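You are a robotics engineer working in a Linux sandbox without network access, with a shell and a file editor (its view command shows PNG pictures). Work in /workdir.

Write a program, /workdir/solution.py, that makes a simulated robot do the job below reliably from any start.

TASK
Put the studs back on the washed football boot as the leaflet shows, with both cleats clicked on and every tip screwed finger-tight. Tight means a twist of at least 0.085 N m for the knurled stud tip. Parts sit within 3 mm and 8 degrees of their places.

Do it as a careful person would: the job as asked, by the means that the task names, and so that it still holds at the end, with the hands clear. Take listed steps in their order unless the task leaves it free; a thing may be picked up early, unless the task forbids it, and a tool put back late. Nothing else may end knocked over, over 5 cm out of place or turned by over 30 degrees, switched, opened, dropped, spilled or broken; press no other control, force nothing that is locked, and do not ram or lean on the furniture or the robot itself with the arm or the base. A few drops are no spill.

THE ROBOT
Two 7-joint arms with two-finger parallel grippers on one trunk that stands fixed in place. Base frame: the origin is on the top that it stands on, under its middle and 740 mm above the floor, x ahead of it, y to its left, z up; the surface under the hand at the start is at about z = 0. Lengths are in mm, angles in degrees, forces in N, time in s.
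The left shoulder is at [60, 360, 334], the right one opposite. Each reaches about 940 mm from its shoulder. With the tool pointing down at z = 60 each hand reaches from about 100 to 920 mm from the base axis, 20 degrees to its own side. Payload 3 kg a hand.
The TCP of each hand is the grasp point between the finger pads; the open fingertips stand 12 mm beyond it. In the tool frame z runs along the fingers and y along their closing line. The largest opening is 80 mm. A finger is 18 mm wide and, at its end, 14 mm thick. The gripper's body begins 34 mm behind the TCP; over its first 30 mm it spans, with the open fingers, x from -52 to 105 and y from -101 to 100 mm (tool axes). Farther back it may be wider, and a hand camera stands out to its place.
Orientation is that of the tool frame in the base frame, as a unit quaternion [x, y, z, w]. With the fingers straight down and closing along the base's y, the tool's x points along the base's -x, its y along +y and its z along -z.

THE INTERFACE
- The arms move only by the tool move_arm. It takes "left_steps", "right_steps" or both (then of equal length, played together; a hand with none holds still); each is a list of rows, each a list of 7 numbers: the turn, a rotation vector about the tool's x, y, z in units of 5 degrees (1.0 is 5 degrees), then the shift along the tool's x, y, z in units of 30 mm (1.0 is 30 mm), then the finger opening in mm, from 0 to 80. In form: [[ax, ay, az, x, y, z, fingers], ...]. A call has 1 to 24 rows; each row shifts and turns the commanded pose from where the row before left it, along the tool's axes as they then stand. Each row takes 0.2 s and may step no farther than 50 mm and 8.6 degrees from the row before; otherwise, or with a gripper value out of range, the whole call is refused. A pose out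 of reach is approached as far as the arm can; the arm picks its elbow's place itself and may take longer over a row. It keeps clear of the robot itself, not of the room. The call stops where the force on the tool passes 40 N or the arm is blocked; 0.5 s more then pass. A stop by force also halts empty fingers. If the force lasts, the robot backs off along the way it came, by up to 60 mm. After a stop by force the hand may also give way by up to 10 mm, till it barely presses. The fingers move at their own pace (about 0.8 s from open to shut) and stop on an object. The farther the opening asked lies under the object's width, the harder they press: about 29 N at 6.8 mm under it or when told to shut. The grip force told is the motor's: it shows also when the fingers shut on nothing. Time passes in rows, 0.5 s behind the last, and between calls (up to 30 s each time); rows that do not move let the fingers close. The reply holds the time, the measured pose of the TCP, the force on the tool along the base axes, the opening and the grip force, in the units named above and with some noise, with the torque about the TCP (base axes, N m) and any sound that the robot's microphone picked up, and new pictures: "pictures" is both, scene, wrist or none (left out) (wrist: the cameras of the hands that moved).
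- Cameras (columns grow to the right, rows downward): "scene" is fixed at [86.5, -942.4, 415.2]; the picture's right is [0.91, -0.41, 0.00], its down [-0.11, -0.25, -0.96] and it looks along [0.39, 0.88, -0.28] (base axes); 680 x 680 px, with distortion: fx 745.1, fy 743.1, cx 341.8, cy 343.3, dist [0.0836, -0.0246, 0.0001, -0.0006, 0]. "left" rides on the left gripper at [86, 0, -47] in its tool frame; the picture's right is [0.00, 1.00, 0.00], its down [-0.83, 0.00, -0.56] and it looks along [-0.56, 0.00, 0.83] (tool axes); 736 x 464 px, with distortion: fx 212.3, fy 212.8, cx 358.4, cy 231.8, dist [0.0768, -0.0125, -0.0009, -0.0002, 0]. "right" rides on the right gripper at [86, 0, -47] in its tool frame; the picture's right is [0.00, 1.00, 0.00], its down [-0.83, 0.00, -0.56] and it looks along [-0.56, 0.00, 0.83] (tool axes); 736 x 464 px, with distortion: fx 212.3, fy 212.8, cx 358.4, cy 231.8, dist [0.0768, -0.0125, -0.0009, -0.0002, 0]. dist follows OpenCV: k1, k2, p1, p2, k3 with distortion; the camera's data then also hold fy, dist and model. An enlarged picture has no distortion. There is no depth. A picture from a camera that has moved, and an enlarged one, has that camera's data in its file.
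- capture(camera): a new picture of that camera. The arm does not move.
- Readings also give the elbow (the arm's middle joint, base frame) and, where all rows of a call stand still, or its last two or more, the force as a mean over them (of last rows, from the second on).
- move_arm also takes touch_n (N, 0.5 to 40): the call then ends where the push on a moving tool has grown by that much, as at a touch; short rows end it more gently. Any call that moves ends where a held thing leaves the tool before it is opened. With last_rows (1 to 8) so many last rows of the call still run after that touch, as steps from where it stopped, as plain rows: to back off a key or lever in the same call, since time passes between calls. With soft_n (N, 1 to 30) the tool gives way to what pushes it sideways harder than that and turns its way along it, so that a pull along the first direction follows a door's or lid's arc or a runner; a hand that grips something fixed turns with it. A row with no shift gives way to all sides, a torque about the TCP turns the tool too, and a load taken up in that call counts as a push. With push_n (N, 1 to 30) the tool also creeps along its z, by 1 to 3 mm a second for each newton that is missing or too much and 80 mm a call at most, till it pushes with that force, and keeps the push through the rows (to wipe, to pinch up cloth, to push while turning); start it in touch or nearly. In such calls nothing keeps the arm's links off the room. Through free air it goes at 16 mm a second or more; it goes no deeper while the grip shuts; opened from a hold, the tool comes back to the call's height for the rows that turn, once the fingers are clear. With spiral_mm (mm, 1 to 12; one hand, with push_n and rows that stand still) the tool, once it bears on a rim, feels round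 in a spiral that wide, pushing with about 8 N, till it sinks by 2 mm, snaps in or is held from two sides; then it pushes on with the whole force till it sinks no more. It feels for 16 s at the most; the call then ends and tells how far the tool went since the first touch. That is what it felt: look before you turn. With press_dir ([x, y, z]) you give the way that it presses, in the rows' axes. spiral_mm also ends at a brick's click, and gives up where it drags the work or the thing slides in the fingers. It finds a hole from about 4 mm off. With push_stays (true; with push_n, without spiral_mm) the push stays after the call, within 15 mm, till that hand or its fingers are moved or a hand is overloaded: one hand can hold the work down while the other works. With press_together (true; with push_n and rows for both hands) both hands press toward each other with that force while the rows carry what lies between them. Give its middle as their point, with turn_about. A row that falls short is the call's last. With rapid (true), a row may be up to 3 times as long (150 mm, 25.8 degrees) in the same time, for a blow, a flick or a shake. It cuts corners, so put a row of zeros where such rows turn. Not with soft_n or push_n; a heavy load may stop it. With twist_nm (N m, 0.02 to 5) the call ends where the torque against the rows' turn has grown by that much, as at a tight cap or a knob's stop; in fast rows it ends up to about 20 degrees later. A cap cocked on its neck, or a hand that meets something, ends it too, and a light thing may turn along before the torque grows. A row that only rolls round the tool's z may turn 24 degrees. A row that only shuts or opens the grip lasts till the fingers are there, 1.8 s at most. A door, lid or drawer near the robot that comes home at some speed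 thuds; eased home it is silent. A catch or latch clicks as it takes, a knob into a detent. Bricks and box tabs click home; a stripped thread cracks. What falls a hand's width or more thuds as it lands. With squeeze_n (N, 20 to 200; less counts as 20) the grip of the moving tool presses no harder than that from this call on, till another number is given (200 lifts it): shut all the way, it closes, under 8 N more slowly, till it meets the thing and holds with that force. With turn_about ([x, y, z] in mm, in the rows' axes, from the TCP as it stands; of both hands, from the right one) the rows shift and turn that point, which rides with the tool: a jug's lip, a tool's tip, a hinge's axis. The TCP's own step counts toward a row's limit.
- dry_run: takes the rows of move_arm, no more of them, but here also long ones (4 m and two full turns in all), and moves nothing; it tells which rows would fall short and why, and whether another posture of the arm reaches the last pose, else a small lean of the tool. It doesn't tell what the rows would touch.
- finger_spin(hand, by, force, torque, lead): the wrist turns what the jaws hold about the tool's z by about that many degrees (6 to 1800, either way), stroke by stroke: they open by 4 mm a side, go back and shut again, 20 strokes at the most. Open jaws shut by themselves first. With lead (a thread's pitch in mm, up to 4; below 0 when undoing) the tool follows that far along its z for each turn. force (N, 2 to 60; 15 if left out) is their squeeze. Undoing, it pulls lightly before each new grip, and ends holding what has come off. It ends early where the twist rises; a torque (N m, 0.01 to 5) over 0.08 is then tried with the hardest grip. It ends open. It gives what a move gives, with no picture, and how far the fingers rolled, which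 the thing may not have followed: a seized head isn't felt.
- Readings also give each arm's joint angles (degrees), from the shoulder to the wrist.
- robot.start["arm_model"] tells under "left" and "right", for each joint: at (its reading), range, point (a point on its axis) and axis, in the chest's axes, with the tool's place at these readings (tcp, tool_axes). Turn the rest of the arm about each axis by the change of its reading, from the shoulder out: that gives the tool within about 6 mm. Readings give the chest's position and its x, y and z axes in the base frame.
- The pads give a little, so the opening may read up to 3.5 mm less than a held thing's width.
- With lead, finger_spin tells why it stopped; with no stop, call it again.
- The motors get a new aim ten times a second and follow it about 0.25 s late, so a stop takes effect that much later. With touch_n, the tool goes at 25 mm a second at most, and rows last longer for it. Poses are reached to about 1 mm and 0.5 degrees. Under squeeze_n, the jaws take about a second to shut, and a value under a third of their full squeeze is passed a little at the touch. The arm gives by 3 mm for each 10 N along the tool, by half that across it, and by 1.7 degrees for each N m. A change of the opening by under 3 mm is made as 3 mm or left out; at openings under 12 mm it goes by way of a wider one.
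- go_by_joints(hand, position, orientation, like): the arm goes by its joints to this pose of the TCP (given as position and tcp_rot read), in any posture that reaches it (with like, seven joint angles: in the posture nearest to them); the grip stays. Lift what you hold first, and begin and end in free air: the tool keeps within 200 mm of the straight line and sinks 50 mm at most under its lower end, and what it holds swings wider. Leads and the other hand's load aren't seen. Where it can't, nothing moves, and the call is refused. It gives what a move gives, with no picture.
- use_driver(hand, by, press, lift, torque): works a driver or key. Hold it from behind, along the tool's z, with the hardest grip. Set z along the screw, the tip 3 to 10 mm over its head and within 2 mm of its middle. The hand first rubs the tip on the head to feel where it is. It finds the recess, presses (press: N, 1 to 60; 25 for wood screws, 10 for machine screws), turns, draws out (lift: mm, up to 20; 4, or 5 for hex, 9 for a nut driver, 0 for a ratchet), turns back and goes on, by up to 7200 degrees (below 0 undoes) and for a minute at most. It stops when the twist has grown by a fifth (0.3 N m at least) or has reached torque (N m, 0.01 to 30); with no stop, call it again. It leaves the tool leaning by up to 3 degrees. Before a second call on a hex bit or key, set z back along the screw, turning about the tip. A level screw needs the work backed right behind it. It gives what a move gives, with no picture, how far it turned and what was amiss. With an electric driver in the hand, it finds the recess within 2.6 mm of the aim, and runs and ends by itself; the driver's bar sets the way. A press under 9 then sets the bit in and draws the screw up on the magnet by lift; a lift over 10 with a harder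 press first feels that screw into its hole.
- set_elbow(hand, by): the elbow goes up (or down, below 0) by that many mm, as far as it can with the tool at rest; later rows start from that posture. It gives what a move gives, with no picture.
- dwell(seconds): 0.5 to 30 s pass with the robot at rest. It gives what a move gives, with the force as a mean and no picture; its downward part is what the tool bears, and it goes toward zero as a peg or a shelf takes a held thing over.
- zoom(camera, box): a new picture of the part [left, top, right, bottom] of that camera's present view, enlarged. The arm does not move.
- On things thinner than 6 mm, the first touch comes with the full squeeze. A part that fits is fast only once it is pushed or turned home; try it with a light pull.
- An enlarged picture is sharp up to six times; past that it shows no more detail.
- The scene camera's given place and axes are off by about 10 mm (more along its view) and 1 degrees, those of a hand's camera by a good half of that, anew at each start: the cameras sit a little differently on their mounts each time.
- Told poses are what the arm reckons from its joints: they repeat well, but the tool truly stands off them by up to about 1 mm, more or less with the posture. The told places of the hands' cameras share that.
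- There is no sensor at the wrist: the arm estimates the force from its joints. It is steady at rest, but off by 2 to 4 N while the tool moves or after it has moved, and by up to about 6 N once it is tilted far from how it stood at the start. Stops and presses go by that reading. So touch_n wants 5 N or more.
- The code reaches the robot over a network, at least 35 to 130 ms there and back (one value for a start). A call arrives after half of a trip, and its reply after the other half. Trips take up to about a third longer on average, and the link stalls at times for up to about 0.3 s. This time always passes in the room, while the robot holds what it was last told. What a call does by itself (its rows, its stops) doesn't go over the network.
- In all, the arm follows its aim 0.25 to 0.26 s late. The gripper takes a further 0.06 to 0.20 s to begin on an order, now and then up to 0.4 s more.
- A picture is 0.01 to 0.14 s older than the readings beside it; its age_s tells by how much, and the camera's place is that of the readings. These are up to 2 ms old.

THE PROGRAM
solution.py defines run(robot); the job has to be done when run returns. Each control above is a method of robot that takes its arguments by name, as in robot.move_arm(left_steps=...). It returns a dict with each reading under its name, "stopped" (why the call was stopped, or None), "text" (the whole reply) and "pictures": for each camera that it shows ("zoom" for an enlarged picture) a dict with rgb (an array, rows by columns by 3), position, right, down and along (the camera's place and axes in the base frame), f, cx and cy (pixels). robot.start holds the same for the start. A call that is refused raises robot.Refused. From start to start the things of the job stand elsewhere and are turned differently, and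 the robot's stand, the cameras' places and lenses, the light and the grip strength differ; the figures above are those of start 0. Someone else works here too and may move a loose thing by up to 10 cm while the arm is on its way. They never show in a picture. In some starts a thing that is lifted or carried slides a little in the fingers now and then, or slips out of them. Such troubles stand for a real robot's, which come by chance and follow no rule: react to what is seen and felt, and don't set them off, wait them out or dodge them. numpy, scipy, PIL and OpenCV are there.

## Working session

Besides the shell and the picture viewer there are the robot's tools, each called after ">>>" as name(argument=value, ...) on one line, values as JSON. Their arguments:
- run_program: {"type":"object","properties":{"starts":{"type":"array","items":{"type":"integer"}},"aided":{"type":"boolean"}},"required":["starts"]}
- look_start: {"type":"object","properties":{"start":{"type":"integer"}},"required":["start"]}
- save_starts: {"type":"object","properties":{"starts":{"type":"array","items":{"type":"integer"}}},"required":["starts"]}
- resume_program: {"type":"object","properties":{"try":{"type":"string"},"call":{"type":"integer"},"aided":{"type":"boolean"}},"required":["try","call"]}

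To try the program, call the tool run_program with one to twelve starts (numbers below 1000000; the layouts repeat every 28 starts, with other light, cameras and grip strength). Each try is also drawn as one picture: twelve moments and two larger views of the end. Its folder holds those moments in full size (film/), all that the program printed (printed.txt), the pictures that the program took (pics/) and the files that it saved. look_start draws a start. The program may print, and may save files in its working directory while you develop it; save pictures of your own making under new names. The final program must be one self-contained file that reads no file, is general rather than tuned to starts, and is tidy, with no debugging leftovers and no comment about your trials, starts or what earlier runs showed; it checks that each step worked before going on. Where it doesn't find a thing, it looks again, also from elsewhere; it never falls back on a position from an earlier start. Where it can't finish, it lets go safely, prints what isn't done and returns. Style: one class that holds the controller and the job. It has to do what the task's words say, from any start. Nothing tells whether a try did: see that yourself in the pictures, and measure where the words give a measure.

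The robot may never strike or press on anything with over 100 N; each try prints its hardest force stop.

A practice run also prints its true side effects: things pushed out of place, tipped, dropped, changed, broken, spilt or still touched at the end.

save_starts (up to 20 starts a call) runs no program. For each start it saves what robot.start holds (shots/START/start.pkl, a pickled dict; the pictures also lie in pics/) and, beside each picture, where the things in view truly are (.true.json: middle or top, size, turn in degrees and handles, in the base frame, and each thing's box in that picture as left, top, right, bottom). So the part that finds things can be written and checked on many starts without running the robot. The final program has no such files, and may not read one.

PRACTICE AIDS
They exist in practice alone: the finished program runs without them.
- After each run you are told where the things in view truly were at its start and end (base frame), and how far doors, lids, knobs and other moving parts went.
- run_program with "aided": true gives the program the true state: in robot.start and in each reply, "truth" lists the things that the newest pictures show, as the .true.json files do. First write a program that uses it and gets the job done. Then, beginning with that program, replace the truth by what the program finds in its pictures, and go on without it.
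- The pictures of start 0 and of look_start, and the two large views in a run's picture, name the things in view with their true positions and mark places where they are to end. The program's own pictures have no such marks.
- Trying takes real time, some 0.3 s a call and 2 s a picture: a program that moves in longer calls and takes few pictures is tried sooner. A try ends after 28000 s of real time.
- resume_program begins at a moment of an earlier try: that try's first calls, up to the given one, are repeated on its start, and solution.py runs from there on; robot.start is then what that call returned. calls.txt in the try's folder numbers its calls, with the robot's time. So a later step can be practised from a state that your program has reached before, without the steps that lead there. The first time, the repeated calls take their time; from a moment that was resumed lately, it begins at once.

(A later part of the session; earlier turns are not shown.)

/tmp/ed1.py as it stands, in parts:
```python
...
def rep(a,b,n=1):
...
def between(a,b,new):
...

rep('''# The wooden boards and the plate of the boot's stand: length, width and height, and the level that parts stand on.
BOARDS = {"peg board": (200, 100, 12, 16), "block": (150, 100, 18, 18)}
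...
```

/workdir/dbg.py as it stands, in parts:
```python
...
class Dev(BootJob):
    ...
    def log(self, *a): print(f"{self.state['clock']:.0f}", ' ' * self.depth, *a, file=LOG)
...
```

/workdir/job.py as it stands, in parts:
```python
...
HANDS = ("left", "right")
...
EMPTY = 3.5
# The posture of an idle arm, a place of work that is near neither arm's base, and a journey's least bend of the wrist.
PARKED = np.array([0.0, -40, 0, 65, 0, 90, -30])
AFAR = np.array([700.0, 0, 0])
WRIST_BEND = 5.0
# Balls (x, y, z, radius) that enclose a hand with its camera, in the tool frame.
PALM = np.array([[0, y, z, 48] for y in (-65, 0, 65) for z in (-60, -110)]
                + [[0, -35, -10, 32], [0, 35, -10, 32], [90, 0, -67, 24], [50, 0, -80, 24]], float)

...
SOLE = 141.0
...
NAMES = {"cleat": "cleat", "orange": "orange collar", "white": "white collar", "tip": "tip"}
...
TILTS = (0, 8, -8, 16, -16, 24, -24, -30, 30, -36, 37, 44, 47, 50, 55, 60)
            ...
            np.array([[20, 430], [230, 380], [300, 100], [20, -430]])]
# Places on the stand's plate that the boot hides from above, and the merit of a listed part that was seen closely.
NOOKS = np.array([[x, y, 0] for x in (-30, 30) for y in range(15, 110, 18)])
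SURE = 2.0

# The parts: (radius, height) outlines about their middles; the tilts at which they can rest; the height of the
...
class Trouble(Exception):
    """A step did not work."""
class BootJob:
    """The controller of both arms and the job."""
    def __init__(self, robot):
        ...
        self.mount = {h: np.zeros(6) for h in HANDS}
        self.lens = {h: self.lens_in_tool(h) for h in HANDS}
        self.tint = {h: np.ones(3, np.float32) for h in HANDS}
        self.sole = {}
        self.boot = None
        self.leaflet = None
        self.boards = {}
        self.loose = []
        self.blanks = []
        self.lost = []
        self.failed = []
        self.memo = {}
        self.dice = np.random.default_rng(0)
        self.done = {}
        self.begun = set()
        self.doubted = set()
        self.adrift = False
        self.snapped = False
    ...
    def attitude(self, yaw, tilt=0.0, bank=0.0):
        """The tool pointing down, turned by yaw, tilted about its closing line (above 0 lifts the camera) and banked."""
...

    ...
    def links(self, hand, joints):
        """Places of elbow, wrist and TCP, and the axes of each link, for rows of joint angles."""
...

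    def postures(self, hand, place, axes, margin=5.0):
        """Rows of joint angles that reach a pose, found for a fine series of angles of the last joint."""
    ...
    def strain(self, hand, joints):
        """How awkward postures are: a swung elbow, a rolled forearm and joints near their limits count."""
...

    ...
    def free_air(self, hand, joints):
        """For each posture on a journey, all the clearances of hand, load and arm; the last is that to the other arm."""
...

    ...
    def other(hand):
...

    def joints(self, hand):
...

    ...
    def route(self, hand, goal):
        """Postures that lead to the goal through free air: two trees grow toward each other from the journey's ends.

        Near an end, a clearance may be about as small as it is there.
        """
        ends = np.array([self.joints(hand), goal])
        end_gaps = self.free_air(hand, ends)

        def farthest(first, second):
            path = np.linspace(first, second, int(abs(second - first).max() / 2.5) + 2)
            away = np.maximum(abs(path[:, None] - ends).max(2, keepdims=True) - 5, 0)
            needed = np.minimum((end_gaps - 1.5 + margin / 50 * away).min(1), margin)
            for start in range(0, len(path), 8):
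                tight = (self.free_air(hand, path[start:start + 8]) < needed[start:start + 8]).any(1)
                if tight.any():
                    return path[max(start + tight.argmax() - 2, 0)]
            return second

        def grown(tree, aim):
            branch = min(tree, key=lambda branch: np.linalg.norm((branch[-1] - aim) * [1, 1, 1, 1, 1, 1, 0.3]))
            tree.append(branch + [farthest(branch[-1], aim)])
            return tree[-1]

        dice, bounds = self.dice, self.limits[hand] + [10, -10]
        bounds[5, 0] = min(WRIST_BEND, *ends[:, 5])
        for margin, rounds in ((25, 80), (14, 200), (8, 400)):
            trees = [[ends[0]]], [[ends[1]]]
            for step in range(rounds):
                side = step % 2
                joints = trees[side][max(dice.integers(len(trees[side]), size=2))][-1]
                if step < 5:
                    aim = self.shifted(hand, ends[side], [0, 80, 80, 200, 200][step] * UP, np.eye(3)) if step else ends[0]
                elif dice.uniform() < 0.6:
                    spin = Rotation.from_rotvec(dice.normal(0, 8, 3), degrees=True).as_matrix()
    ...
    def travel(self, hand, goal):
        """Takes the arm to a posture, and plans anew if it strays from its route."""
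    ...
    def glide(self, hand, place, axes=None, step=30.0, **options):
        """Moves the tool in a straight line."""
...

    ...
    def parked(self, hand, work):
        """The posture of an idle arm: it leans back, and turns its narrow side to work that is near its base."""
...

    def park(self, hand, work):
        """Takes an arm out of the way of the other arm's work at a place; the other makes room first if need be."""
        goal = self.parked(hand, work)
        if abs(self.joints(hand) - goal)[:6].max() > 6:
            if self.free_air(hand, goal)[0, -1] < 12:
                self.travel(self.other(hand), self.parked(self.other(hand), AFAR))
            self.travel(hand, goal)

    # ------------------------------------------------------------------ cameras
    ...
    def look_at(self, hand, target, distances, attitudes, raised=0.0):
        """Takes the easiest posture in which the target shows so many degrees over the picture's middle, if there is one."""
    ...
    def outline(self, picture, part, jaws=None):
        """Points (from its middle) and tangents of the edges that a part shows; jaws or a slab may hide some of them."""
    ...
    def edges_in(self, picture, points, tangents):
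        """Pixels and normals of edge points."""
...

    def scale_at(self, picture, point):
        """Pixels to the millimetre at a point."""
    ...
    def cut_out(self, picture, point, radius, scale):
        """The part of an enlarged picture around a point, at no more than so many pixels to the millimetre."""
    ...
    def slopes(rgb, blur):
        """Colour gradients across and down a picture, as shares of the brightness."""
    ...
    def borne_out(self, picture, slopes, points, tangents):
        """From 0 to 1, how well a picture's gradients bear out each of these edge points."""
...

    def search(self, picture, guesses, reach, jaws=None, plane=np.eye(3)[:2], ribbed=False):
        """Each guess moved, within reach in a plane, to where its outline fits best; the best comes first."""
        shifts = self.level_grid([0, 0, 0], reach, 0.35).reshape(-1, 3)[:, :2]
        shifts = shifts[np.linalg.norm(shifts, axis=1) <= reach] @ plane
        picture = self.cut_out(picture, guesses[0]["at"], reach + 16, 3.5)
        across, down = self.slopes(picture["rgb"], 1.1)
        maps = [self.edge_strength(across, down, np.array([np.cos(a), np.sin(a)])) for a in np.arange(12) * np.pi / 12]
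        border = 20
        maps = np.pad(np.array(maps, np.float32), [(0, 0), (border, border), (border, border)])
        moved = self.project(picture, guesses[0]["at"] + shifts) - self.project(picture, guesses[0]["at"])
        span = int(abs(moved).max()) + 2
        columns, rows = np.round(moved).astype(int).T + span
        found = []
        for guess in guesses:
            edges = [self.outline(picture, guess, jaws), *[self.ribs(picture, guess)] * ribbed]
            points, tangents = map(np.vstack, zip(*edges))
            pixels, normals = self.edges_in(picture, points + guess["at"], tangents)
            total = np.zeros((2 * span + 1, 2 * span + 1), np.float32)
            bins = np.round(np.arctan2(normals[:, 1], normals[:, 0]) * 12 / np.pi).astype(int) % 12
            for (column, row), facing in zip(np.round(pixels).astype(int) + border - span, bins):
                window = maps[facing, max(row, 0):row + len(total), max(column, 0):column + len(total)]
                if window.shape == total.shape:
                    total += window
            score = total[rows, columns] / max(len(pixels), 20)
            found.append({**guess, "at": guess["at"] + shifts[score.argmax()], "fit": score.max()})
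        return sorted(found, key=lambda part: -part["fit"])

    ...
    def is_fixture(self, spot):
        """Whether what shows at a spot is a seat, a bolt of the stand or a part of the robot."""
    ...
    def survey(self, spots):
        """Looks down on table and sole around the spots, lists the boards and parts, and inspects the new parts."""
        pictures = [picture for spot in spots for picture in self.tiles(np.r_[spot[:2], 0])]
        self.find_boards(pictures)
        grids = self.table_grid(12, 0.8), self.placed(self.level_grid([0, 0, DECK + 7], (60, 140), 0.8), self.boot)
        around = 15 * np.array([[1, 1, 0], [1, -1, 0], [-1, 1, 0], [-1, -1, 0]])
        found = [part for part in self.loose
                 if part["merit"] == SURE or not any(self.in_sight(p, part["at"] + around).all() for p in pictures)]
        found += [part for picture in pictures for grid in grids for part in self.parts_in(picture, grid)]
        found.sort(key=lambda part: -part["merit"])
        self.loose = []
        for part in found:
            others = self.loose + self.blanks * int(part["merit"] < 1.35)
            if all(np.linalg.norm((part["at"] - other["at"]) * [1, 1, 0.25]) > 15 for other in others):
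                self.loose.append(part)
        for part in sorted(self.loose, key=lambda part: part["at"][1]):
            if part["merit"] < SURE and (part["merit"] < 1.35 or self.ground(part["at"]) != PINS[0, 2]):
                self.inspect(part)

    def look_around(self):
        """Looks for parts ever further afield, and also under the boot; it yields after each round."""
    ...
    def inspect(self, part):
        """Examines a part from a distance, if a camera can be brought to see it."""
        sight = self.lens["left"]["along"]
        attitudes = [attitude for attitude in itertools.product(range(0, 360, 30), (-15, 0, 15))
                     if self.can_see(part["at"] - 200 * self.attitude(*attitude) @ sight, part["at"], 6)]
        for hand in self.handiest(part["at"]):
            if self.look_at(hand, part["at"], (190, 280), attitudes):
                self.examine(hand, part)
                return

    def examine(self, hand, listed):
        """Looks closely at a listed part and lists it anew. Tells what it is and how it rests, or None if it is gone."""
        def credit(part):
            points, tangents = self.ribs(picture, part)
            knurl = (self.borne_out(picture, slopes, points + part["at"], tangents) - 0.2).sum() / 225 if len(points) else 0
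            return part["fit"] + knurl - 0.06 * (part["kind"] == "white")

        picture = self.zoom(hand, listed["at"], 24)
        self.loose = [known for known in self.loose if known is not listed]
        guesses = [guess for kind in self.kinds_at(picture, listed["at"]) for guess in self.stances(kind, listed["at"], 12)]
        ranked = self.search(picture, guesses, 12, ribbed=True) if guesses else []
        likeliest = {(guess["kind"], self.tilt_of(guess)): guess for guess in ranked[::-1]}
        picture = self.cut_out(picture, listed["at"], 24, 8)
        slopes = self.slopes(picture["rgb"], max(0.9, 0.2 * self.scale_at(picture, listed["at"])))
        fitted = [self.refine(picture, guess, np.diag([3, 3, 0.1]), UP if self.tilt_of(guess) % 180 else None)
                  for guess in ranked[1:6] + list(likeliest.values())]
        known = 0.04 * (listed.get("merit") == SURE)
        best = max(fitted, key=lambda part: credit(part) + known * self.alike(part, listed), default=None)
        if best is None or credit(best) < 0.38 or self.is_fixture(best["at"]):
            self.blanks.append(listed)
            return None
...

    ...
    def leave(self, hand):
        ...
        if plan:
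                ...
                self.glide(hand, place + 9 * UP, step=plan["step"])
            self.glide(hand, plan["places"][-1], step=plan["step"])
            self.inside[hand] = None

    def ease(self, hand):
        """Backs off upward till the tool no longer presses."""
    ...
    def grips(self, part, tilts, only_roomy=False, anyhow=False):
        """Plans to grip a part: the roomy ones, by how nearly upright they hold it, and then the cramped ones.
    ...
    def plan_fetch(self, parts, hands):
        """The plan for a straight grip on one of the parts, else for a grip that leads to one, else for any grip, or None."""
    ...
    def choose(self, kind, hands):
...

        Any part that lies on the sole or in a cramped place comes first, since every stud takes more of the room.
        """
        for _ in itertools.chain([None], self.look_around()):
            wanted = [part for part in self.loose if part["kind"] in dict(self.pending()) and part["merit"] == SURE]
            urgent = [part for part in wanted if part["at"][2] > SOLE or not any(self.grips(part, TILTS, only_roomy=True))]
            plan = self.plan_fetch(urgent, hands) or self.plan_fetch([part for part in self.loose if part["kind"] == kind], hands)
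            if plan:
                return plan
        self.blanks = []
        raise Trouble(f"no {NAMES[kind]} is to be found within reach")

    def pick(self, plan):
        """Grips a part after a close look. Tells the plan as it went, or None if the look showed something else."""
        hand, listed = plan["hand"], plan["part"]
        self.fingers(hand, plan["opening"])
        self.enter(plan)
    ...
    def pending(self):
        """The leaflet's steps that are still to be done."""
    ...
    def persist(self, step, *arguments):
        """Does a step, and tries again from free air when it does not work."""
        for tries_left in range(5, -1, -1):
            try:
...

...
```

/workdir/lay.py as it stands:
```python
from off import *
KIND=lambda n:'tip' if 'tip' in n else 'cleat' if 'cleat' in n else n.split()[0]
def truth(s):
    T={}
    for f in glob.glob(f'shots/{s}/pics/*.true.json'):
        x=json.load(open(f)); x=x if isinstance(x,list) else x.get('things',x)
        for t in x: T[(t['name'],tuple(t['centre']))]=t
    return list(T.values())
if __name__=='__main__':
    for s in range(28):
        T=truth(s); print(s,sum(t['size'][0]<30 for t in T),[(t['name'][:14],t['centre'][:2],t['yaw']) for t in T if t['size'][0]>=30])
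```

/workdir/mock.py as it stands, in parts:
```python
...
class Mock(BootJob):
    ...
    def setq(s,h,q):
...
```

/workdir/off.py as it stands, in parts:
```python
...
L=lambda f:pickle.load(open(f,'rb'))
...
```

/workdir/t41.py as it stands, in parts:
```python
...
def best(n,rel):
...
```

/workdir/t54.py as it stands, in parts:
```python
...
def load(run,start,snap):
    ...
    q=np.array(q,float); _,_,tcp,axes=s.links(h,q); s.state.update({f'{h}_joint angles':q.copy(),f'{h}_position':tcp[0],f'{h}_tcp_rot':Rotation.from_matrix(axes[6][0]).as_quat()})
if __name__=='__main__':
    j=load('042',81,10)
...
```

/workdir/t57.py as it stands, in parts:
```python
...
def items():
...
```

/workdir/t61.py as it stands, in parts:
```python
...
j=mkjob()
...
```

View /tmp/m.png

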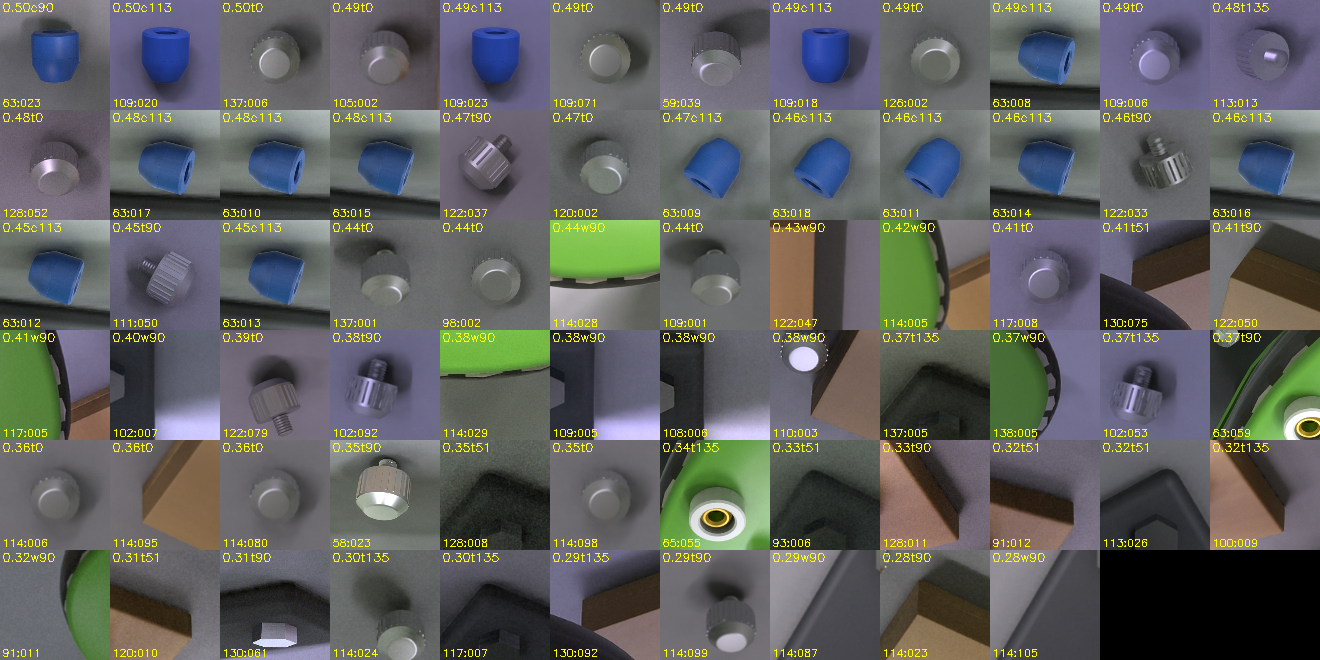

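```bash
cd /workdir && cat > t62.py <<'E'
from t54 import *
FALSE='114:028 122:047 114:005 130:075 122:050 117:005 102:007 114:029 109:005 108:006 137:005 138:005 63:059 114:095 128:008 65:055 93:006 128:011 91:012 113:026 100:009 91:011 120:010 130:061 117:007 130:092 114:087 114:023 114:105'.split()
MISFIT='110:003 114:024 114:099 122:079'.split()
ident=lambda r:r['f'].split('start')[1].replace('/k',':')[:-12]
if __name__=='__main__':
    rs=[r for r in L('/tmp/ex_old.pkl') if 'best' in r and not r['fixture'] and ident(r) not in MISFIT and r['credit']<0.58]
    out=[]; js={}
    for r in rs:
        run,start=r['f'].split('/')[1].split('_start'); j=js.setdefault((run,start),None) or load(run,int(start),0); js[run,start]=j
        p=L(r['f']); p['rgb']=p['rgb'].astype('f4'); j.mount=p['mount']; j.boards=p['boards']; b=r['best']
        c=j.cut_out(p,r['listed']['at'],24,8); sl=j.slopes(c['rgb'],max(.9,.15*j.scale_at(c,b['at'])))
        pts,tan=j.outline(c,b); pix,nor=j.edges_in(c,pts+b['at'],tan)
        a,d=(cv2.remap(s,pix[None].astype('f4'),None,cv2.INTER_LINEAR)[0] for s in sl)
        wn=np.linalg.norm(a*nor[:,:1]+d*nor[:,1:],axis=-1); we=np.linalg.norm(a*nor[:,1:]-d*nor[:,:1],axis=-1)
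        g=np.sqrt((sl[0]**2+sl[1]**2).sum(-1))
        out.append(dict(id=ident(r),real=r['credit']>=.28 and ident(r) not in FALSE,credit=r['credit'],fit=b['fit'],clear=np.maximum(wn-we,0),ang=np.arctan2(nor[:,1],nor[:,0])%np.pi,g=np.percentile(g,[50,90,97,99.5])))
    pickle.dump(out,open('/tmp/t62.pkl','wb'))
E
python t62.py; cat > t63.py <<'E'
from t62 import *
o=L('/tmp/t62.pkl'); real=np.array([r['real'] for r in o]); print(real.sum(),(~real).sum())
def sect(r,knee,n,k):
    s=r['clear']/(r['clear']+knee); b=(r['ang']/np.pi*n).astype(int)%n
    return np.sort([s[b==i].mean() for i in range(n) if (b==i).any()])[:k].mean()
M={'credit':lambda r:r['credit']}
for kn in (.04,.02,.01):
    M[f'mean{kn}']=lambda r,kn=kn:sect(r,kn,1,1)
    for n,k in ((4,2),(6,3),(6,2),(6,4)): M[f'sect{kn}/{n}/{k}']=lambda r,kn=kn,n=n,k=k:sect(r,kn,n,k)
for i,f in ((1,.5),(2,.3),(3,.15)):
    for lo in (.008,.015):
        M[f'adapt{i}/{lo}']=lambda r,i=i,f=f,lo=lo:sect(r,np.clip(f*r['g'][i],lo,.04),1,1)
        M[f'adaptsect{i}/{lo}']=lambda r,i=i,f=f,lo=lo:sect(r,np.clip(f*r['g'][i],lo,.04),6,3)
for k,m in M.items():
    v=np.array([m(r) for r in o]); print(f'{k:22s}',np.sort(v[real])[[0,1,2,4,8,16,32]],np.sort(v[~real])[::-1][[0,1,2,4,8,16]])
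E
python t63.py; python t61.py /tmp/ex_old.pkl 0.0 0.28
```

```text
207 109
credit                 [0.35 0.35 0.36 0.37 0.44 0.46 0.49] [0.44 0.43 0.42 0.41 0.38 0.33]
mean0.04               [0.33 0.35 0.35 0.36 0.37 0.44 0.46] [0.49 0.48 0.47 0.44 0.4  0.33]
sect0.04/4/2           [0.18 0.18 0.22 0.26 0.3  0.34 0.37] [0.33 0.28 0.25 0.24 0.21 0.18]
sect0.04/6/3           [0.11 0.16 0.16 0.24 0.27 0.33 0.36] [0.27 0.25 0.24 0.23 0.2  0.17]
sect0.04/6/2           [0.06 0.14 0.14 0.21 0.25 0.29 0.32] [0.23 0.22 0.22 0.19 0.17 0.14]
sect0.04/6/4           [0.16 0.21 0.21 0.27 0.32 0.36 0.4 ] [0.3  0.28 0.27 0.25 0.23 0.2 ]
mean0.02               [0.43 0.44 0.45 0.46 0.49 0.55 0.58] [0.57 0.57 0.56 0.53 0.46 0.43]
sect0.02/4/2           [0.24 0.26 0.3  0.36 0.4  0.44 0.48] [0.42 0.38 0.35 0.34 0.29 0.25]
sect0.02/6/3           [0.16 0.24 0.25 0.32 0.39 0.43 0.47] [0.37 0.33 0.32 0.3  0.29 0.25]
sect0.02/6/2           [0.1  0.2  0.23 0.28 0.33 0.38 0.43] [0.32 0.29 0.29 0.27 0.25 0.21]
sect0.02/6/4           [0.23 0.3  0.3  0.36 0.43 0.47 0.5 ] [0.39 0.37 0.36 0.34 0.31 0.28]
mean0.01               [0.51 0.52 0.54 0.55 0.59 0.63 0.67] [0.64 0.64 0.63 0.6  0.54 0.52]
sect0.01/4/2           [0.31 0.35 0.38 0.44 0.49 0.54 0.57] [0.49 0.47 0.46 0.43 0.38 0.34]
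sect0.01/6/3           [0.23 0.33 0.35 0.4  0.48 0.51 0.56] [0.47 0.43 0.41 0.39 0.38 0.33]
sect0.01/6/2           [0.15 0.26 0.31 0.35 0.41 0.48 0.51] [0.44 0.38 0.37 0.35 0.34 0.28]
sect0.01/6/4           [0.29 0.39 0.4  0.43 0.53 0.57 0.59] [0.49 0.47 0.45 0.43 0.4  0.36]
adapt1/0.008           [0.49 0.54 0.54 0.55 0.57 0.61 0.65] [0.62 0.56 0.55 0.54 0.5  0.44]
adaptsect1/0.008       [0.25 0.35 0.37 0.4  0.42 0.51 0.56] [0.41 0.38 0.33 0.31 0.28 0.25]
adapt1/0.015           [0.47 0.47 0.49 0.5  0.54 0.57 0.61] [0.6  0.56 0.55 0.54 0.48 0.43]
adaptsect1/0.015       [0.19 0.28 0.29 0.36 0.4  0.45 0.51] [0.38 0.35 0.33 0.31 0.28 0.25]
adapt2/0.008           [0.43 0.44 0.45 0.49 0.5  0.53 0.61] [0.51 0.51 0.5  0.49 0.46 0.4 ]
adaptsect2/0.008       [0.23 0.27 0.29 0.33 0.36 0.42 0.52] [0.37 0.35 0.33 0.29 0.25 0.21]
adapt2/0.015           [0.43 0.44 0.45 0.49 0.5  0.53 0.59] [0.51 0.5  0.49 0.49 0.45 0.4 ]
adaptsect2/0.015       [0.19 0.27 0.29 0.33 0.36 0.42 0.49] [0.37 0.35 0.33 0.29 0.24 0.2 ]
adapt3/0.008           [0.37 0.38 0.39 0.42 0.47 0.5  0.56] [0.49 0.48 0.47 0.46 0.44 0.38]
adaptsect3/0.008       [0.17 0.21 0.21 0.27 0.33 0.39 0.46] [0.39 0.33 0.29 0.28 0.24 0.2 ]
adapt3/0.015           [0.37 0.38 0.39 0.42 0.47 0.5  0.55] [0.49 0.48 0.47 0.46 0.44 0.38]
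adaptsect3/0.015       [0.17 0.21 0.21 0.27 0.33 0.39 0.46] [0.39 0.33 0.29 0.28 0.24 0.19]
1282 1255 [ 12  22  13  11  14   8  13   9  12  21  69 101 193 225]
80
```

View /tmp/m.png

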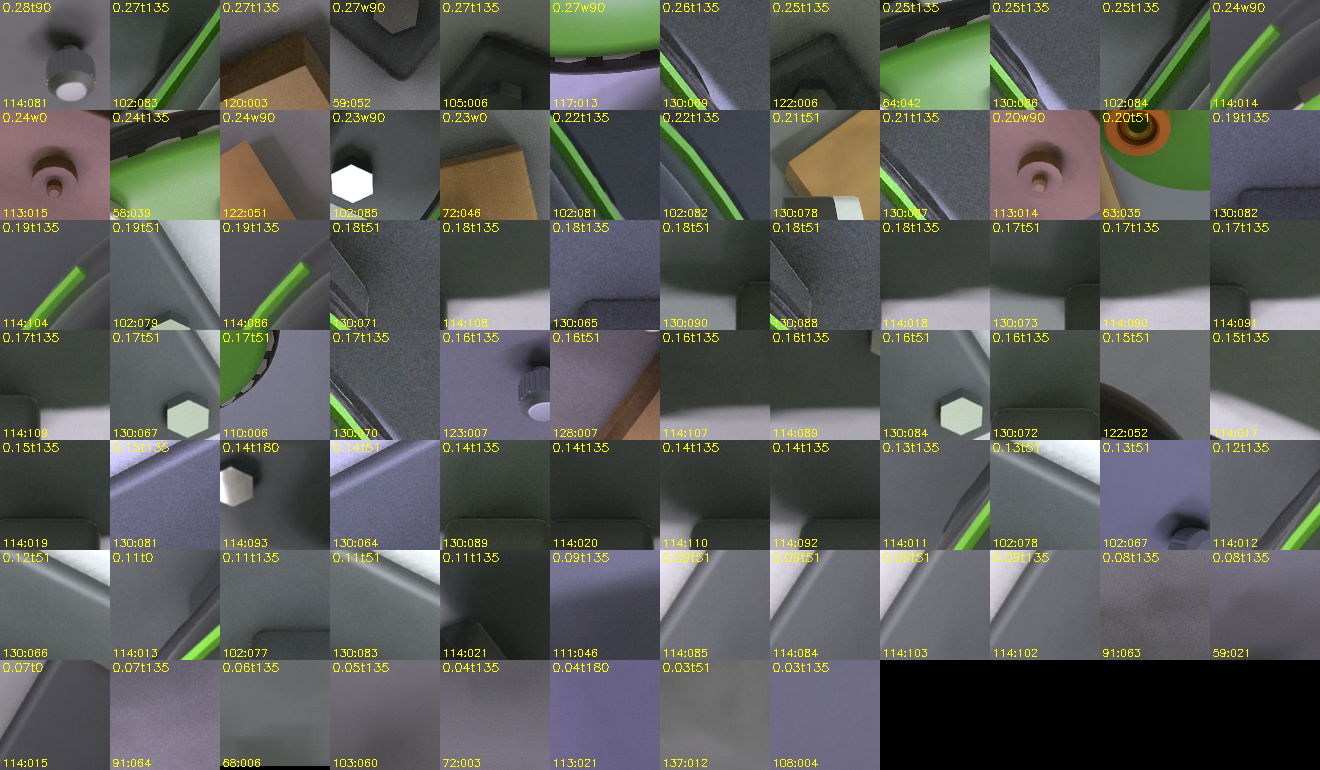

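```bash
cd /workdir && cat >> t63.py <<'E'
print()
m=M['adaptsect1/0.008']
for w in (.5,1,2):
    v=np.array([r['credit']+w*m(r) for r in o]); print(w,np.sort(v[real])[[0,1,2,4,8,16,32]],np.sort(v[~real])[::-1][[0,1,2,4,8,16]])
v=np.array([r['credit']+m(r) for r in o])
for i in np.argsort(v):
    if .6<v[i]<.9: print(o[i]['id'],real[i],'%.2f %.2f'%(o[i]['credit'],m(o[i])),end=' | ')
E
python t63.py | tail -n 5; python - <<'E'
from t62 import *
for r in L('/tmp/ex_old.pkl'):
    if ident(r) in ('114:024','114:099','114:081','123:007','102:067','122:079','110:003','58:023','102:053'): print(ident(r),r['listed'],r['best']['at'],r['w'])
E
```

```text
0.5 [0.54 0.58 0.61 0.63 0.65 0.72 0.78] [0.56 0.56 0.53 0.5  0.48 0.45]
1 [0.72 0.78 0.79 0.83 0.88 0.97 1.07] [0.75 0.71 0.69 0.65 0.6  0.55]
2 [1.03 1.09 1.17 1.26 1.31 1.48 1.62] [1.13 1.09 1.01 0.92 0.9  0.79]
117:007 False 0.30 0.31 | 109:005 False 0.38 0.24 | 138:005 False 0.37 0.26 | 122:050 False 0.41 0.23 | 108:006 False 0.38 0.27 | 93:006 False 0.33 0.32 | 114:081 False 0.28 0.41 | 130:075 False 0.41 0.30 | 58:023 True 0.35 0.37 | 137:005 False 0.37 0.38 | 109:084 True 0.54 0.25 | 102:053 True 0.37 0.41 | 122:037 True 0.47 0.35 | 102:092 True 0.38 0.45 | 63:012 True 0.45 0.40 | 63:013 True 0.45 0.41 | 63:016 True 0.46 0.42 | 111:050 True 0.45 0.43 | 63:014 True 0.46 0.42 | 122:033 True 0.46 0.44 | 114:006 True 0.36 0.54 | 58:023 {'kind': 'white', 'at': array([ 218.12, -163.51,    3.5 ]), 'axis': array([0., 0., 1.]), 'merit': np.float64(1.2904618358643756)} [ 209.05 -172.24    6.85] 25.1
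102:053 {'kind': 'tip', 'at': array([210.78, -93.8 ,   8.  ]), 'axis': array([0., 0., 1.]), 'merit': np.float64(1.2954359607492822)} [210.58 -88.72   8.76] 0.0
102:067 {'kind': 'white', 'at': array([ 238.15, -117.14,    3.5 ]), 'axis': array([0., 0., 1.]), 'merit': np.float64(1.1614460848912422)} [ 228.63 -111.22    6.93] 0.0
110:003 {'kind': 'tip', 'at': array([ 233.62, -181.27,   26.  ]), 'axis': array([0., 0., 1.]), 'merit': np.float64(1.1749936145435709)} [ 246.01 -180.88   26.95] 80.0
114:024 {'kind': 'tip', 'at': array([386.73, -25.9 ,   8.  ]), 'axis': array([0., 0., 1.]), 'merit': np.float64(1.2121797143714144)} [383.4  -23.03   8.78] 80.0
114:081 {'kind': 'white', 'at': array([ 218.69, -165.59,    3.5 ]), 'axis': array([0., 0., 1.]), 'merit': np.float64(1.2929935542700068)} [ 208.84 -172.93    6.85] 20.9
114:099 {'kind': 'white', 'at': array([ 219.04, -166.29,    3.5 ]), 'axis': array([0., 0., 1.]), 'merit': np.float64(1.2806272105419516)} [ 209.03 -173.45    6.85] 20.9
122:079 {'kind': 'tip', 'at': array([ 238.58, -128.33,    8.  ]), 'axis': array([0., 0., 1.]), 'merit': 2.0} [ 234.27 -128.11    7.99] 20.2
123:007 {'kind': 'white', 'at': array([ 238.04, -113.84,    3.5 ]), 'axis': array([0., 0., 1.]), 'merit': np.float64(1.0927854114397442)} [ 234.15 -125.01    8.78] 80.2
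```

```bash
cd /workdir && cat > mock2.py <<'E'
import mock
from mock import *
os.makedirs('/tmp/carry',exist_ok=True)
def height(s,h,r):
    n=[s.joints(h),*r]; tcp=np.vstack([s.links(h,np.linspace(a,b,20))[2] for a,b in zip(n,n[1:])]); return tcp[:,2].max(),np.linalg.norm(np.diff(tcp,axis=0),axis=1).sum()
class M2(Mock):
    def route(s,h,goal):
        r=super().route(h,goal)
        if s.held[h]:
            z,l=height(s,h,r); s.k=getattr(s,'k',0)+1
            pickle.dump({'n':s.n,'h':h,'goal':goal,'z':z,'l':l,'q':{x:s.joints(x) for x in HANDS},**{k:getattr(s,k) for k in ('loose','begun','done','held','opening')}},open(f'/tmp/carry/{s.n}_{s.k}.pkl','wb'))
        return r
    def __init__(s,n): super().__init__(n); s.n=n
mock.Mock=M2
if __name__=='__main__':
    from multiprocessing import Pool
    with Pool(2) as p:
        for r in p.imap_unordered(mock.test,[int(a) for a in sys.argv[1:]]): print(r[:20],flush=True)
E
LIM=900 timeout 575 python mock2.py 18 25 10 1 23 5 2 22 | tr '\n' ';'; python - <<'E'
import glob,pickle,numpy as np
d=[pickle.load(open(f,'rb')) for f in glob.glob('/tmp/carry/*.pkl')]
print(len(d),np.histogram([x['z'] for x in d],[0,150,200,250,280,320,360,400,500,900])[0],np.percentile([x['l'] for x in d],[25,50,75,90,99]))
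E
```

```text
18 cpu132 picks18 st;25 cpu228 picks24 st;10 cpu191 picks24 st;1 cpu199 picks20 sto;23 cpu161 picks22 st;133 [10  3 26 14 49  6  1  9  3] [ 384.56956975  442.83583057  626.18929071 1299.37411574 2226.61442892]
```

```bash
cd /workdir && cat > /tmp/ed13.py <<'E'
exec(open('/tmp/ed1.py').read().split("rep('''# The wooden")[0])
rep('''WRIST_BEND = 5.0
''','''WRIST_BEND = 5.0
# Rounds of route finding: the clearance that is kept, the steps that are tried, and the highest that a part is carried.
ROUTINGS = ((25, 50, 250), (14, 120, 250), (14, 200, 340), (8, 400, np.inf))
''')
rep('''        Near an end, a clearance may be about as small as it is there.
''','''        Near an end, a clearance may be about as small as it is there. A part is carried low, since it may slip out.
''')
rep('''            for start in range(0, len(path), 8):
                tight = (self.free_air(hand, path[start:start + 8]) < needed[start:start + 8]).any(1)
''','''            lofty = self.links(hand, path)[2][:, 2] > (ceiling if self.held[hand] else np.inf)
            for start in range(0, len(path), 8):
                span = slice(start, start + 8)
                tight = lofty[span] | (self.free_air(hand, path[span]) < needed[span]).any(1)
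''')
rep('''        for margin, rounds in ((25, 80), (14, 200), (8, 400)):''','''        for margin, rounds, ceiling in ROUTINGS:''')
rep('''            self.glide(hand, plan["places"][-1], step=plan["step"])
            self.inside[hand] = None
''','''            self.inside[hand] = None
            self.glide(hand, plan["places"][-1], step=plan["step"])
''')
open('job.py','w').write(s)
E
python /tmp/ed13.py; cat > t64.py <<'E'
from mock2 import *
def one(f):
    d=L(f); j=Mock(d['n'])
    for k in ('loose','begun','done','held','opening'): setattr(j,k,d[k])
    for h in HANDS: j.setq(h,d['q'][h])
    t=time.process_time()
    try: r=BootJob.route(j,d['h'],d['goal']); z,l=height(j,d['h'],r)
    except Trouble: z=l=9999; r=[]
    return f[11:-4],d['z'],d['l'],z,l,len(r),time.process_time()-t,j.joints(d['h']).round(),d['goal'].round()
if __name__=='__main__':
    from multiprocessing import Pool
    with Pool(2) as p: o=p.map(one,sorted(glob.glob('/tmp/carry/*.pkl')),1)
    a=np.array([x[1:7] for x in o]); print(np.histogram(a[:,2],[0,150,200,251,280,320,360,400,500,900,1e5])[0],np.percentile(a[:,3],[25,50,75,90,99]),a[:,5].mean(),a[:,5].max())
    for x in o:
        if x[3]>255: print(x[0],np.round(x[1:7]),x[7],x[8])
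E
time python t64.py
```

```text
[10  5 98  0  5  5  0  0  0 10] [ 334.78  417.57  499.78 1091.85 1386.95] 0.7720397837368422 6.689296289000001
10_15 [ 591. 1779.  319. 1380.    3.    3.] [   5.   14.  -43.  157. -130.  -23.   22.] [  52.   25.   23.  133.   -7.   29. -120.]
10_4 [ 337. 1344.  331. 1171.    3.    3.] [-63.  20.  43. 155. 127. -25.   3.] [  54.   22.   17.  136.  -14.   32. -177.]
18_1 [1083. 1585. 1004. 1375.    1.    4.] [ 75.  45.   1.  90. -22.  66. -65.] [  0. -40.   0.  65.   0.  90. -65.]
18_2 [1004. 1229. 1004. 1229.    1.    4.] [  0. -40.   0.  65.   0.  90. -65.] [-21.  31.  42. 136.  12.  18.  85.]
18_3 [1004. 1301. 1004. 1286.    2.    4.] [  94.   21.   -9.  128.  -21.   39. -145.] [   0.  -40.    0.   65.    0.   90. -120.]
18_4 [1004. 1226. 1004. 1226.    1.    4.] [   0.  -40.    0.   65.    0.   90. -120.] [ 89.  -6. -15. 160.  -6.  24.  39.]
18_7 [1004. 1418. 1004. 1418.    1.    4.] [ 66.  39.  11. 103. -10.  40. -73.] [  0. -40.   0.  65.   0.  90. -73.]
18_8 [1004. 1069. 1004. 1069.    1.    4.] [  0. -40.   0.  65.   0.  90. -73.] [ 61.  -7.   1. 144.   0.  42. -43.]
1_1 [ 328.  996.  316. 1012.    3.    3.] [  43.   57.   37.   85.    1.   54. -104.] [ -10.   23.   19.  136.   23.   47. -150.]
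1_10 [424. 865. 309. 795.   3.   3.] [  69.   70.    5.   47.   -5.   64. -115.] [ -8. -66.  62. 166.  57.  73.  65.]
1_2 [ 298.  873.  351. 1046.    3.    7.] [  62.    2.   10.  169.  -95.   23. -189.] [-48.  30.  47. 152. -10.  -4. -57.]
1_20 [1004. 1390. 1004. 1390.    1.    4.] [  90.   29.  -11.  120.   61.   26. -101.] [   0.  -40.    0.   65.    0.   90. -101.]
1_21 [1004. 1143. 1004. 1143.    2.    4.] [   0.  -40.    0.   65.    0.   90. -101.] [  -7.   19.   19.  141.   21.   38. -146.]
1_3 [1004. 1374. 1004. 1374.    1.    4.] [ 77.  29.   4. 116.  -5.  44. -15.] [  0. -40.   0.  65.   0.  90. -15.]
1_4 [1004. 1292. 1004. 1304.    1.    4.] [  0. -40.   0.  65.   0.  90. -15.] [ 37.   4. -25. 169. 103.   3.  69.]
1_6 [ 499. 1504.  318. 1301.    3.    2.] [-27.   8.   1. 165.   0.  51.   0.] [44. 67. 28. 67. 25. 47. 78.]
1_9 [ 944. 3131.  336. 1315.    5.    3.] [ -14.    1.    3.  164.    0.   23. -179.] [ 66.  70.   7.  47.   2.  64. -93.]
23_1 [ 461. 1176.  297.  912.    3.    2.] [60. 75. 22. 35. 10. 95. 45.] [-20.  42.  47. 127.  16.  30.  65.]
23_15 [ 814. 1933.  339. 1098.    3.    2.] [-29.  10.  -1. 161.   0.  59.  -0.] [ 51.  60.  -3.  68.  -6. 102. -10.]
25_21 [ 429. 2083.  331. 1056.    3.    4.] [ 33.  25. -84. 170.  53.  53. -18.] [ 50.  37.  -0. 105.  -5.  67.  -7.]
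real	0m54.684s
user	1m43.542s
sys	0m0.169s
```

```bash
cd /workdir && cat > /tmp/ed14.py <<'E'
exec(open('/tmp/ed1.py').read().split("rep('''# The wooden")[0])
rep('''# The posture of an idle arm, a place of work that is near neither arm's base, and a journey's least bend of the wrist.
PARKED = np.array([0.0, -40, 0, 65, 0, 90, -30])
AFAR = np.array([700.0, 0, 0])
WRIST_BEND = 5.0
# Rounds of route finding: the clearance that is kept, the steps that are tried, and the highest that a part is carried.
''','''# The posture of an idle arm, a place of work that is near neither arm's base, and where a hand with a part can wait.
PARKED = np.array([0.0, -40, 0, 65, 0, 90, -30])
AFAR = np.array([700.0, 0, 0])
REFUGES = {"left": np.array([330.0, 180, 230]), "right": np.array([330.0, -180, 230])}
# A journey's least bend of the wrist, and the rounds of finding its route: (clearance, steps, ceiling for a part).
WRIST_BEND = 5.0
''')
rep('''                self.travel(self.other(hand), self.parked(self.other(hand), AFAR))
            self.travel(hand, goal)
''','''                self.make_room(self.other(hand))
            self.travel(hand, goal)

    def make_room(self, hand):
        """Takes an arm away from the other one: up if its hand is empty, else low over its own side of the table."""
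        goal = self.parked(hand, AFAR)
        if self.held[hand]:
            options = np.vstack([self.postures(hand, REFUGES[hand], self.attitude(yaw)) for yaw in range(0, 360, 30)])
            goal = options[np.argmin(self.strain(hand, options) + np.linalg.norm(options - self.joints(hand), axis=1) / 100)]
        self.travel(hand, goal)
''')
rep('''# Places on the stand's plate that the boot hides from above, and the merit of a listed part that was seen closely.
NOOKS = np.array([[x, y, 0] for x in (-30, 30) for y in range(15, 110, 18)])
SURE = 2.0
''','''# Places on the stand's plate that the boot hides from above.
NOOKS = np.array([[x, y, 0] for x in (-30, 30) for y in range(15, 110, 18)])
# The merit of a listed part that showed clearly from high above, and of one that was seen closely.
LIKELY = 1.35
SURE = 2.0
''')
rep('''int(part["merit"] < 1.35)''','''int(part["merit"] < LIKELY)''')
rep('''(part["merit"] < 1.35 or self.ground''','''(part["merit"] < LIKELY or self.ground''')
rep('''        """Examines a part from a distance, if a camera can be brought to see it."""''',
'''        """Examines a part from a distance, if a camera can be brought to see it; a likely one may need both cameras."""''')
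rep('''            if self.look_at(hand, part["at"], (190, 280), attitudes):
                self.examine(hand, part)
                return
''','''            if self.look_at(hand, part["at"], (190, 280), attitudes) and (self.examine(hand, part) or part.get("merit", 0) < LIKELY):
                return
''')
rep('''        if best is None or credit(best) < 0.38 or self.is_fixture(best["at"]):''',
'''        if best is None or credit(best) + self.all_round(picture, slopes, best) < 0.72 or self.is_fixture(best["at"]):''')
rep('''    def search(self, picture, guesses''','''    def all_round(self, picture, slopes, part):
        """From 0 to 1, how well a part's outline shows in its weaker directions, for the contrast that the picture has."""
        points, tangents = self.outline(picture, part)
        if len(points) < 10:
            return 0.0
        gain = 0.08 / np.clip(np.percentile(np.linalg.norm(np.concatenate(slopes, axis=-1), axis=-1), 90), 0.016, 0.08)
        strengths = self.borne_out(picture, gain * np.array(slopes), points + part["at"], tangents)
        normals = self.edges_in(picture, points + part["at"], tangents)[1]
        sectors = np.degrees(np.arctan2(normals[:, 1], normals[:, 0])) % 180 // 30
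        return np.sort([strengths[sectors == sector].mean() for sector in np.unique(sectors)])[:3].mean()

    def search(self, picture, guesses''')
rep('''for tries_left in range(5, -1, -1):''','''for tries_left in range(7, -1, -1):''')
open('job.py','w').write(s)
E
python /tmp/ed14.py
cat > t65.py <<'E'
from t62 import *
from multiprocessing import Pool
def work(r):
    run,start=r['f'].split('/')[1].split('_start'); j=load(run,int(start),0)
    p=L(r['f']); p['rgb']=p['rgb'].astype('f4'); j.mount=p['mount']; j.boards=p['boards']; at=r['listed']['at']
    c=j.cut_out(p,at,24,8); sl=j.slopes(c['rgb'],max(.9,.2*j.scale_at(c,at)))
    return ident(r),r['credit']>=.28 and ident(r) not in FALSE,r['credit'],j.all_round(c,sl,r['best'])
if __name__=='__main__':
    with Pool(2) as P: o=P.map(work,[r for r in L('/tmp/ex_old.pkl') if 'best' in r and not r['fixture']],16)
    for x in sorted(o,key=lambda x:x[2]+x[3]):
        if (x[1] and x[2]+x[3]<.9) or (not x[1] and x[2]+x[3]>.62): print(x[0],x[1],'%.2f+%.2f=%.2f'%(x[2],x[3],x[2]+x[3]),end=' | ')
E
time OMP_NUM_THREADS=1 python t65.py
```

```text
114:024 True 0.30+0.29=0.59 | 109:005 False 0.38+0.24=0.62 | 110:003 True 0.38+0.25=0.63 | 122:050 False 0.41+0.22=0.64 | 138:005 False 0.37+0.26=0.64 | 108:006 False 0.38+0.27=0.65 | 93:006 False 0.33+0.32=0.66 | 114:081 False 0.28+0.41=0.69 | 114:099 True 0.29+0.42=0.71 | 130:075 False 0.41+0.30=0.71 | 58:023 True 0.35+0.36=0.71 | 137:005 False 0.37+0.38=0.75 | 102:053 True 0.37+0.41=0.79 | 63:013 True 0.45+0.37=0.82 | 109:084 True 0.54+0.28=0.82 | 63:012 True 0.45+0.37=0.82 | 102:092 True 0.38+0.45=0.83 | 63:016 True 0.46+0.38=0.83 | 65:090 True 0.58+0.26=0.84 | 63:014 True 0.46+0.39=0.85 | 111:050 True 0.45+0.42=0.86 | 63:015 True 0.48+0.39=0.87 | 122:037 True 0.47+0.41=0.88 | 122:033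 True 0.46+0.44=0.89 | 122:079 True 0.39+0.51=0.90 | 
real	0m17.969s
user	0m23.271s
sys	0m10.968s
```

```bash
cd /workdir && cat > /tmp/ed15.py <<'E'
exec(open('/tmp/ed1.py').read().split("rep('''# The wooden")[0])
rep('''slopes, best) < 0.72 or''','''slopes, best) < 0.76 or''')
between('''        Any part that lies on the sole or in a cramped place comes first''','''        self.blanks = []
        raise Trouble(f"no {NAMES[kind]} is to be found''','''        Any part that lies on the sole or in a cramped place comes first, since every stud takes more of the room.
        A part at which three tries have failed comes last.
        """
        def stubborn(part):
            return sum(np.linalg.norm(plan["places"][0] - part["at"]) < 25 for plan in self.failed) >= 3

        for _ in itertools.chain([None], self.look_around()):
            wanted = [part for part in self.loose if part["kind"] in dict(self.pending()) and part["merit"] == SURE]
            urgent = [part for part in wanted if part["at"][2] > SOLE or not any(self.grips(part, TILTS, only_roomy=True))]
            kindred = [part for part in self.loose if part["kind"] == kind]
            for parts, last in ((urgent, False), (kindred, False), (kindred, True)):
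                plan = self.plan_fetch([part for part in parts if stubborn(part) == last], hands)
                if plan:
                    return plan
''')
open('job.py','w').write(s)
E
python /tmp/ed15.py; grep -n "def choose" -A26 job.py; rm -rf /tmp/carry; (LIM=900 python mock2.py > /tmp/mock15.txt 2>&1 &) ; grep -B8 "does not go onto" runs/046_start113/log.txt | cut -c1-170 | head -12;  grep -A14 "next_step RAISED.*does not go onto" runs/046_start113/log.txt | cut -c1-170
```

```text
1474:    def choose(self, kind, hands):
1475-        """The plan for the next grip toward a part of this kind. It looks around if there is none.
1476-
1477-        Any part that lies on the sole or in a cramped place comes first, since every stud takes more of the room.
1478-        A part at which three tries have failed comes last.
1479-        """
1480-        def stubborn(part):
1481-            return sum(np.linalg.norm(plan["places"][0] - part["at"]) < 25 for plan in self.failed) >= 3
1482-
1483-        for _ in itertools.chain([None], self.look_around()):
1484-            wanted = [part for part in self.loose if part["kind"] in dict(self.pending()) and part["merit"] == SURE]
1485-            urgent = [part for part in wanted if part["at"][2] > SOLE or not any(self.grips(part, TILTS, only_roomy=True))]
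1486-            kindred = [part for part in self.loose if part["kind"] == kind]
1487-            for parts, last in ((urgent, False), (kindred, False), (kindred, True)):
1488-                plan = self.plan_fetch([part for part in parts if stubborn(part) == last], hands)
1489-                if plan:
1490-                    return plan
1491-        self.blanks = []
1492-        raise Trouble(f"no {NAMES[kind]} is to be found within reach")
1493-
1494-    def pick(self, plan):
1495-        """Grips a part after a close look. Tells the plan as it went, or None if the look showed something else."""
1496-        hand, listed = plan["hand"], plan["part"]
1497-        self.fingers(hand, plan["opening"])
1498-        self.enter(plan)
1499-        part = self.examine(hand, listed)
1500-        if part and self.alike(part, listed):
784  next_step  -> None DONE boot[240.5  50.4   0.1] cpu21
784   plan_fetch 2 <r [204   0   0   0   0] c0.4 (orange [353.7 373.6  21. ]  1.60)> 
805   examine right -> (orange [355.2 373.9  21. ]  2.00) k32 w25.0  
812     descend [-0.9 -0.5  1. ] 
824    check_grip right -> (orange [ 3.1 -0.8  8.5] [0.06, 0.0, -1.0] 0.56) k33 w16.4  
824    sight_seat right [-21.  91. 150.] -> [219.3 140.1 149.9] k34 w16.4  
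830      descend [-0.4  0.5 -3.5] 
833   offer right [-21.  91. 150.] -> None p[218.6 141.9 167.9] F[0.7 1.8 2. ] w16.4 g38.2 sunk-3.6 held[ 1.2 -0.8  8.3] 
842   wriggle RAISED Trouble('the orange collar does not go onto its seat') p[218.9 142.9 167.6] F[0.7 2.  6.2] w16.4 g39.1
842  next_step RAISED Trouble('the orange collar does not go onto its seat') 
842  next_step RAISED Trouble('the orange collar does not go onto its seat') 
844   check_grip right -> (orange [ 2.8 -0.4  8.3] [0.04, -0.0, -1.0] 0.59) k35 w16.4  
863  put_aside right left right -> None <r [] c1.3 (orange [400.  169.1   5. ]  2.00)> 
878    excess right orange [-21.  91. 150.] -> -1.4  
883    survey [219.7 139.9 149.9] -> None {'peg board': '[366.4 338.8  65.7]', 'block': '[ 271.  -200.2   90. ]'} o[400 169]2.0 t[440 211]2.0 t[ 358 -307]2.0 t[ 149 -262]
883   make_good right orange [-21.  91. 150.] -> False  
883   plan_fetch 2 <l [328   0   0   0   0] c0.9 (orange [400.  169.1   5. ]  2.00)> 
905   examine left -> (orange [403.2 166.    5. ]  2.00) k36 w25.0  
912     descend [-0.3 -0.7  0.5] 
915    check_grip left -> (orange [0.6 0.  8.6]  0.75) k37 w16.4  
932   put_aside left right -> None <l [] c0.8 (orange [ 360.  -151.3    5. ]  2.00)> 
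932   plan_fetch 2 <r [0 0 0 0 0] c0.0 (orange [ 360.  -151.3    5. ]  2.00)> 
950   examine right -> (orange [ 361.5 -150.7    5. ]  2.00) k38 w25.0  
958     descend [-0.6 -0.1  0.1] 
969    check_grip right -> (orange [ 0.8 -0.2  9.1]  0.74) k39 w16.4  
```

```bash
cd /workdir && python - <<'E'
import glob,re,numpy as np,collections
ok=collections.defaultdict(list); mg=collections.defaultdict(list)
for f in sorted(glob.glob('runs/04[02356]_*/log.txt')):
    Ls=open(f).read().split('\n')
    for i,l in enumerate(Ls):
        m=re.match(r'\d+( +)excess (\w+) (\w+) .* -> (\S+)',l)
        if m:
            if len(m[1])==3: ok[m[3]].append(float(m[4]))
            elif any('make_good' in x for x in Ls[i+1:i+25]) and not any('offer' in x for x in Ls[i-3:i]): mg[m[3]].append((f[5:17],float(m[4])))
for k,v in ok.items(): print(k,len(v),np.percentile(v,[0,1,10,50,90,99,100]).round(1))
for k,v in mg.items(): print(k,v)
E
```

```text
cleat 82 [-0.9 -0.8 -0.5  0.   0.7  0.8  1. ]
orange 82 [-0.5 -0.5 -0.3  0.   0.5  0.7  0.7]
tip 244 [-1.1 -1.  -0.5  0.   0.5  0.8  0.9]
white 165 [-1.1 -0.9 -0.5  0.   0.4  0.6  0.7]
orange [('040_start29/', -2.1), ('040_start54/', -2.0), ('046_start113', -1.4)]
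cleat [('040_start53/', -4.6), ('040_start53/', -4.5), ('040_start53/', -3.7), ('040_start53/', -4.1), ('046_start117', 0.8)]
white [('040_start74/', -1.8), ('042_start58/', -1.9), ('043_start107', -1.9), ('043_start107', -1.9), ('046_start113', -2.0)]
tip [('040_start74/', -3.6), ('042_start59/', -4.4), ('042_start63/', -4.5), ('042_start65/', -3.2), ('042_start81/', -4.2), ('043_start102', -3.0), ('043_start107', -4.3), ('043_start109', -3.8), ('043_start109', -4.3), ('043_start93/', 3.0), ('045_start102', -4.3), ('046_start113', -5.2), ('046_start122', -3.5), ('046_start122', -3.3)]
```

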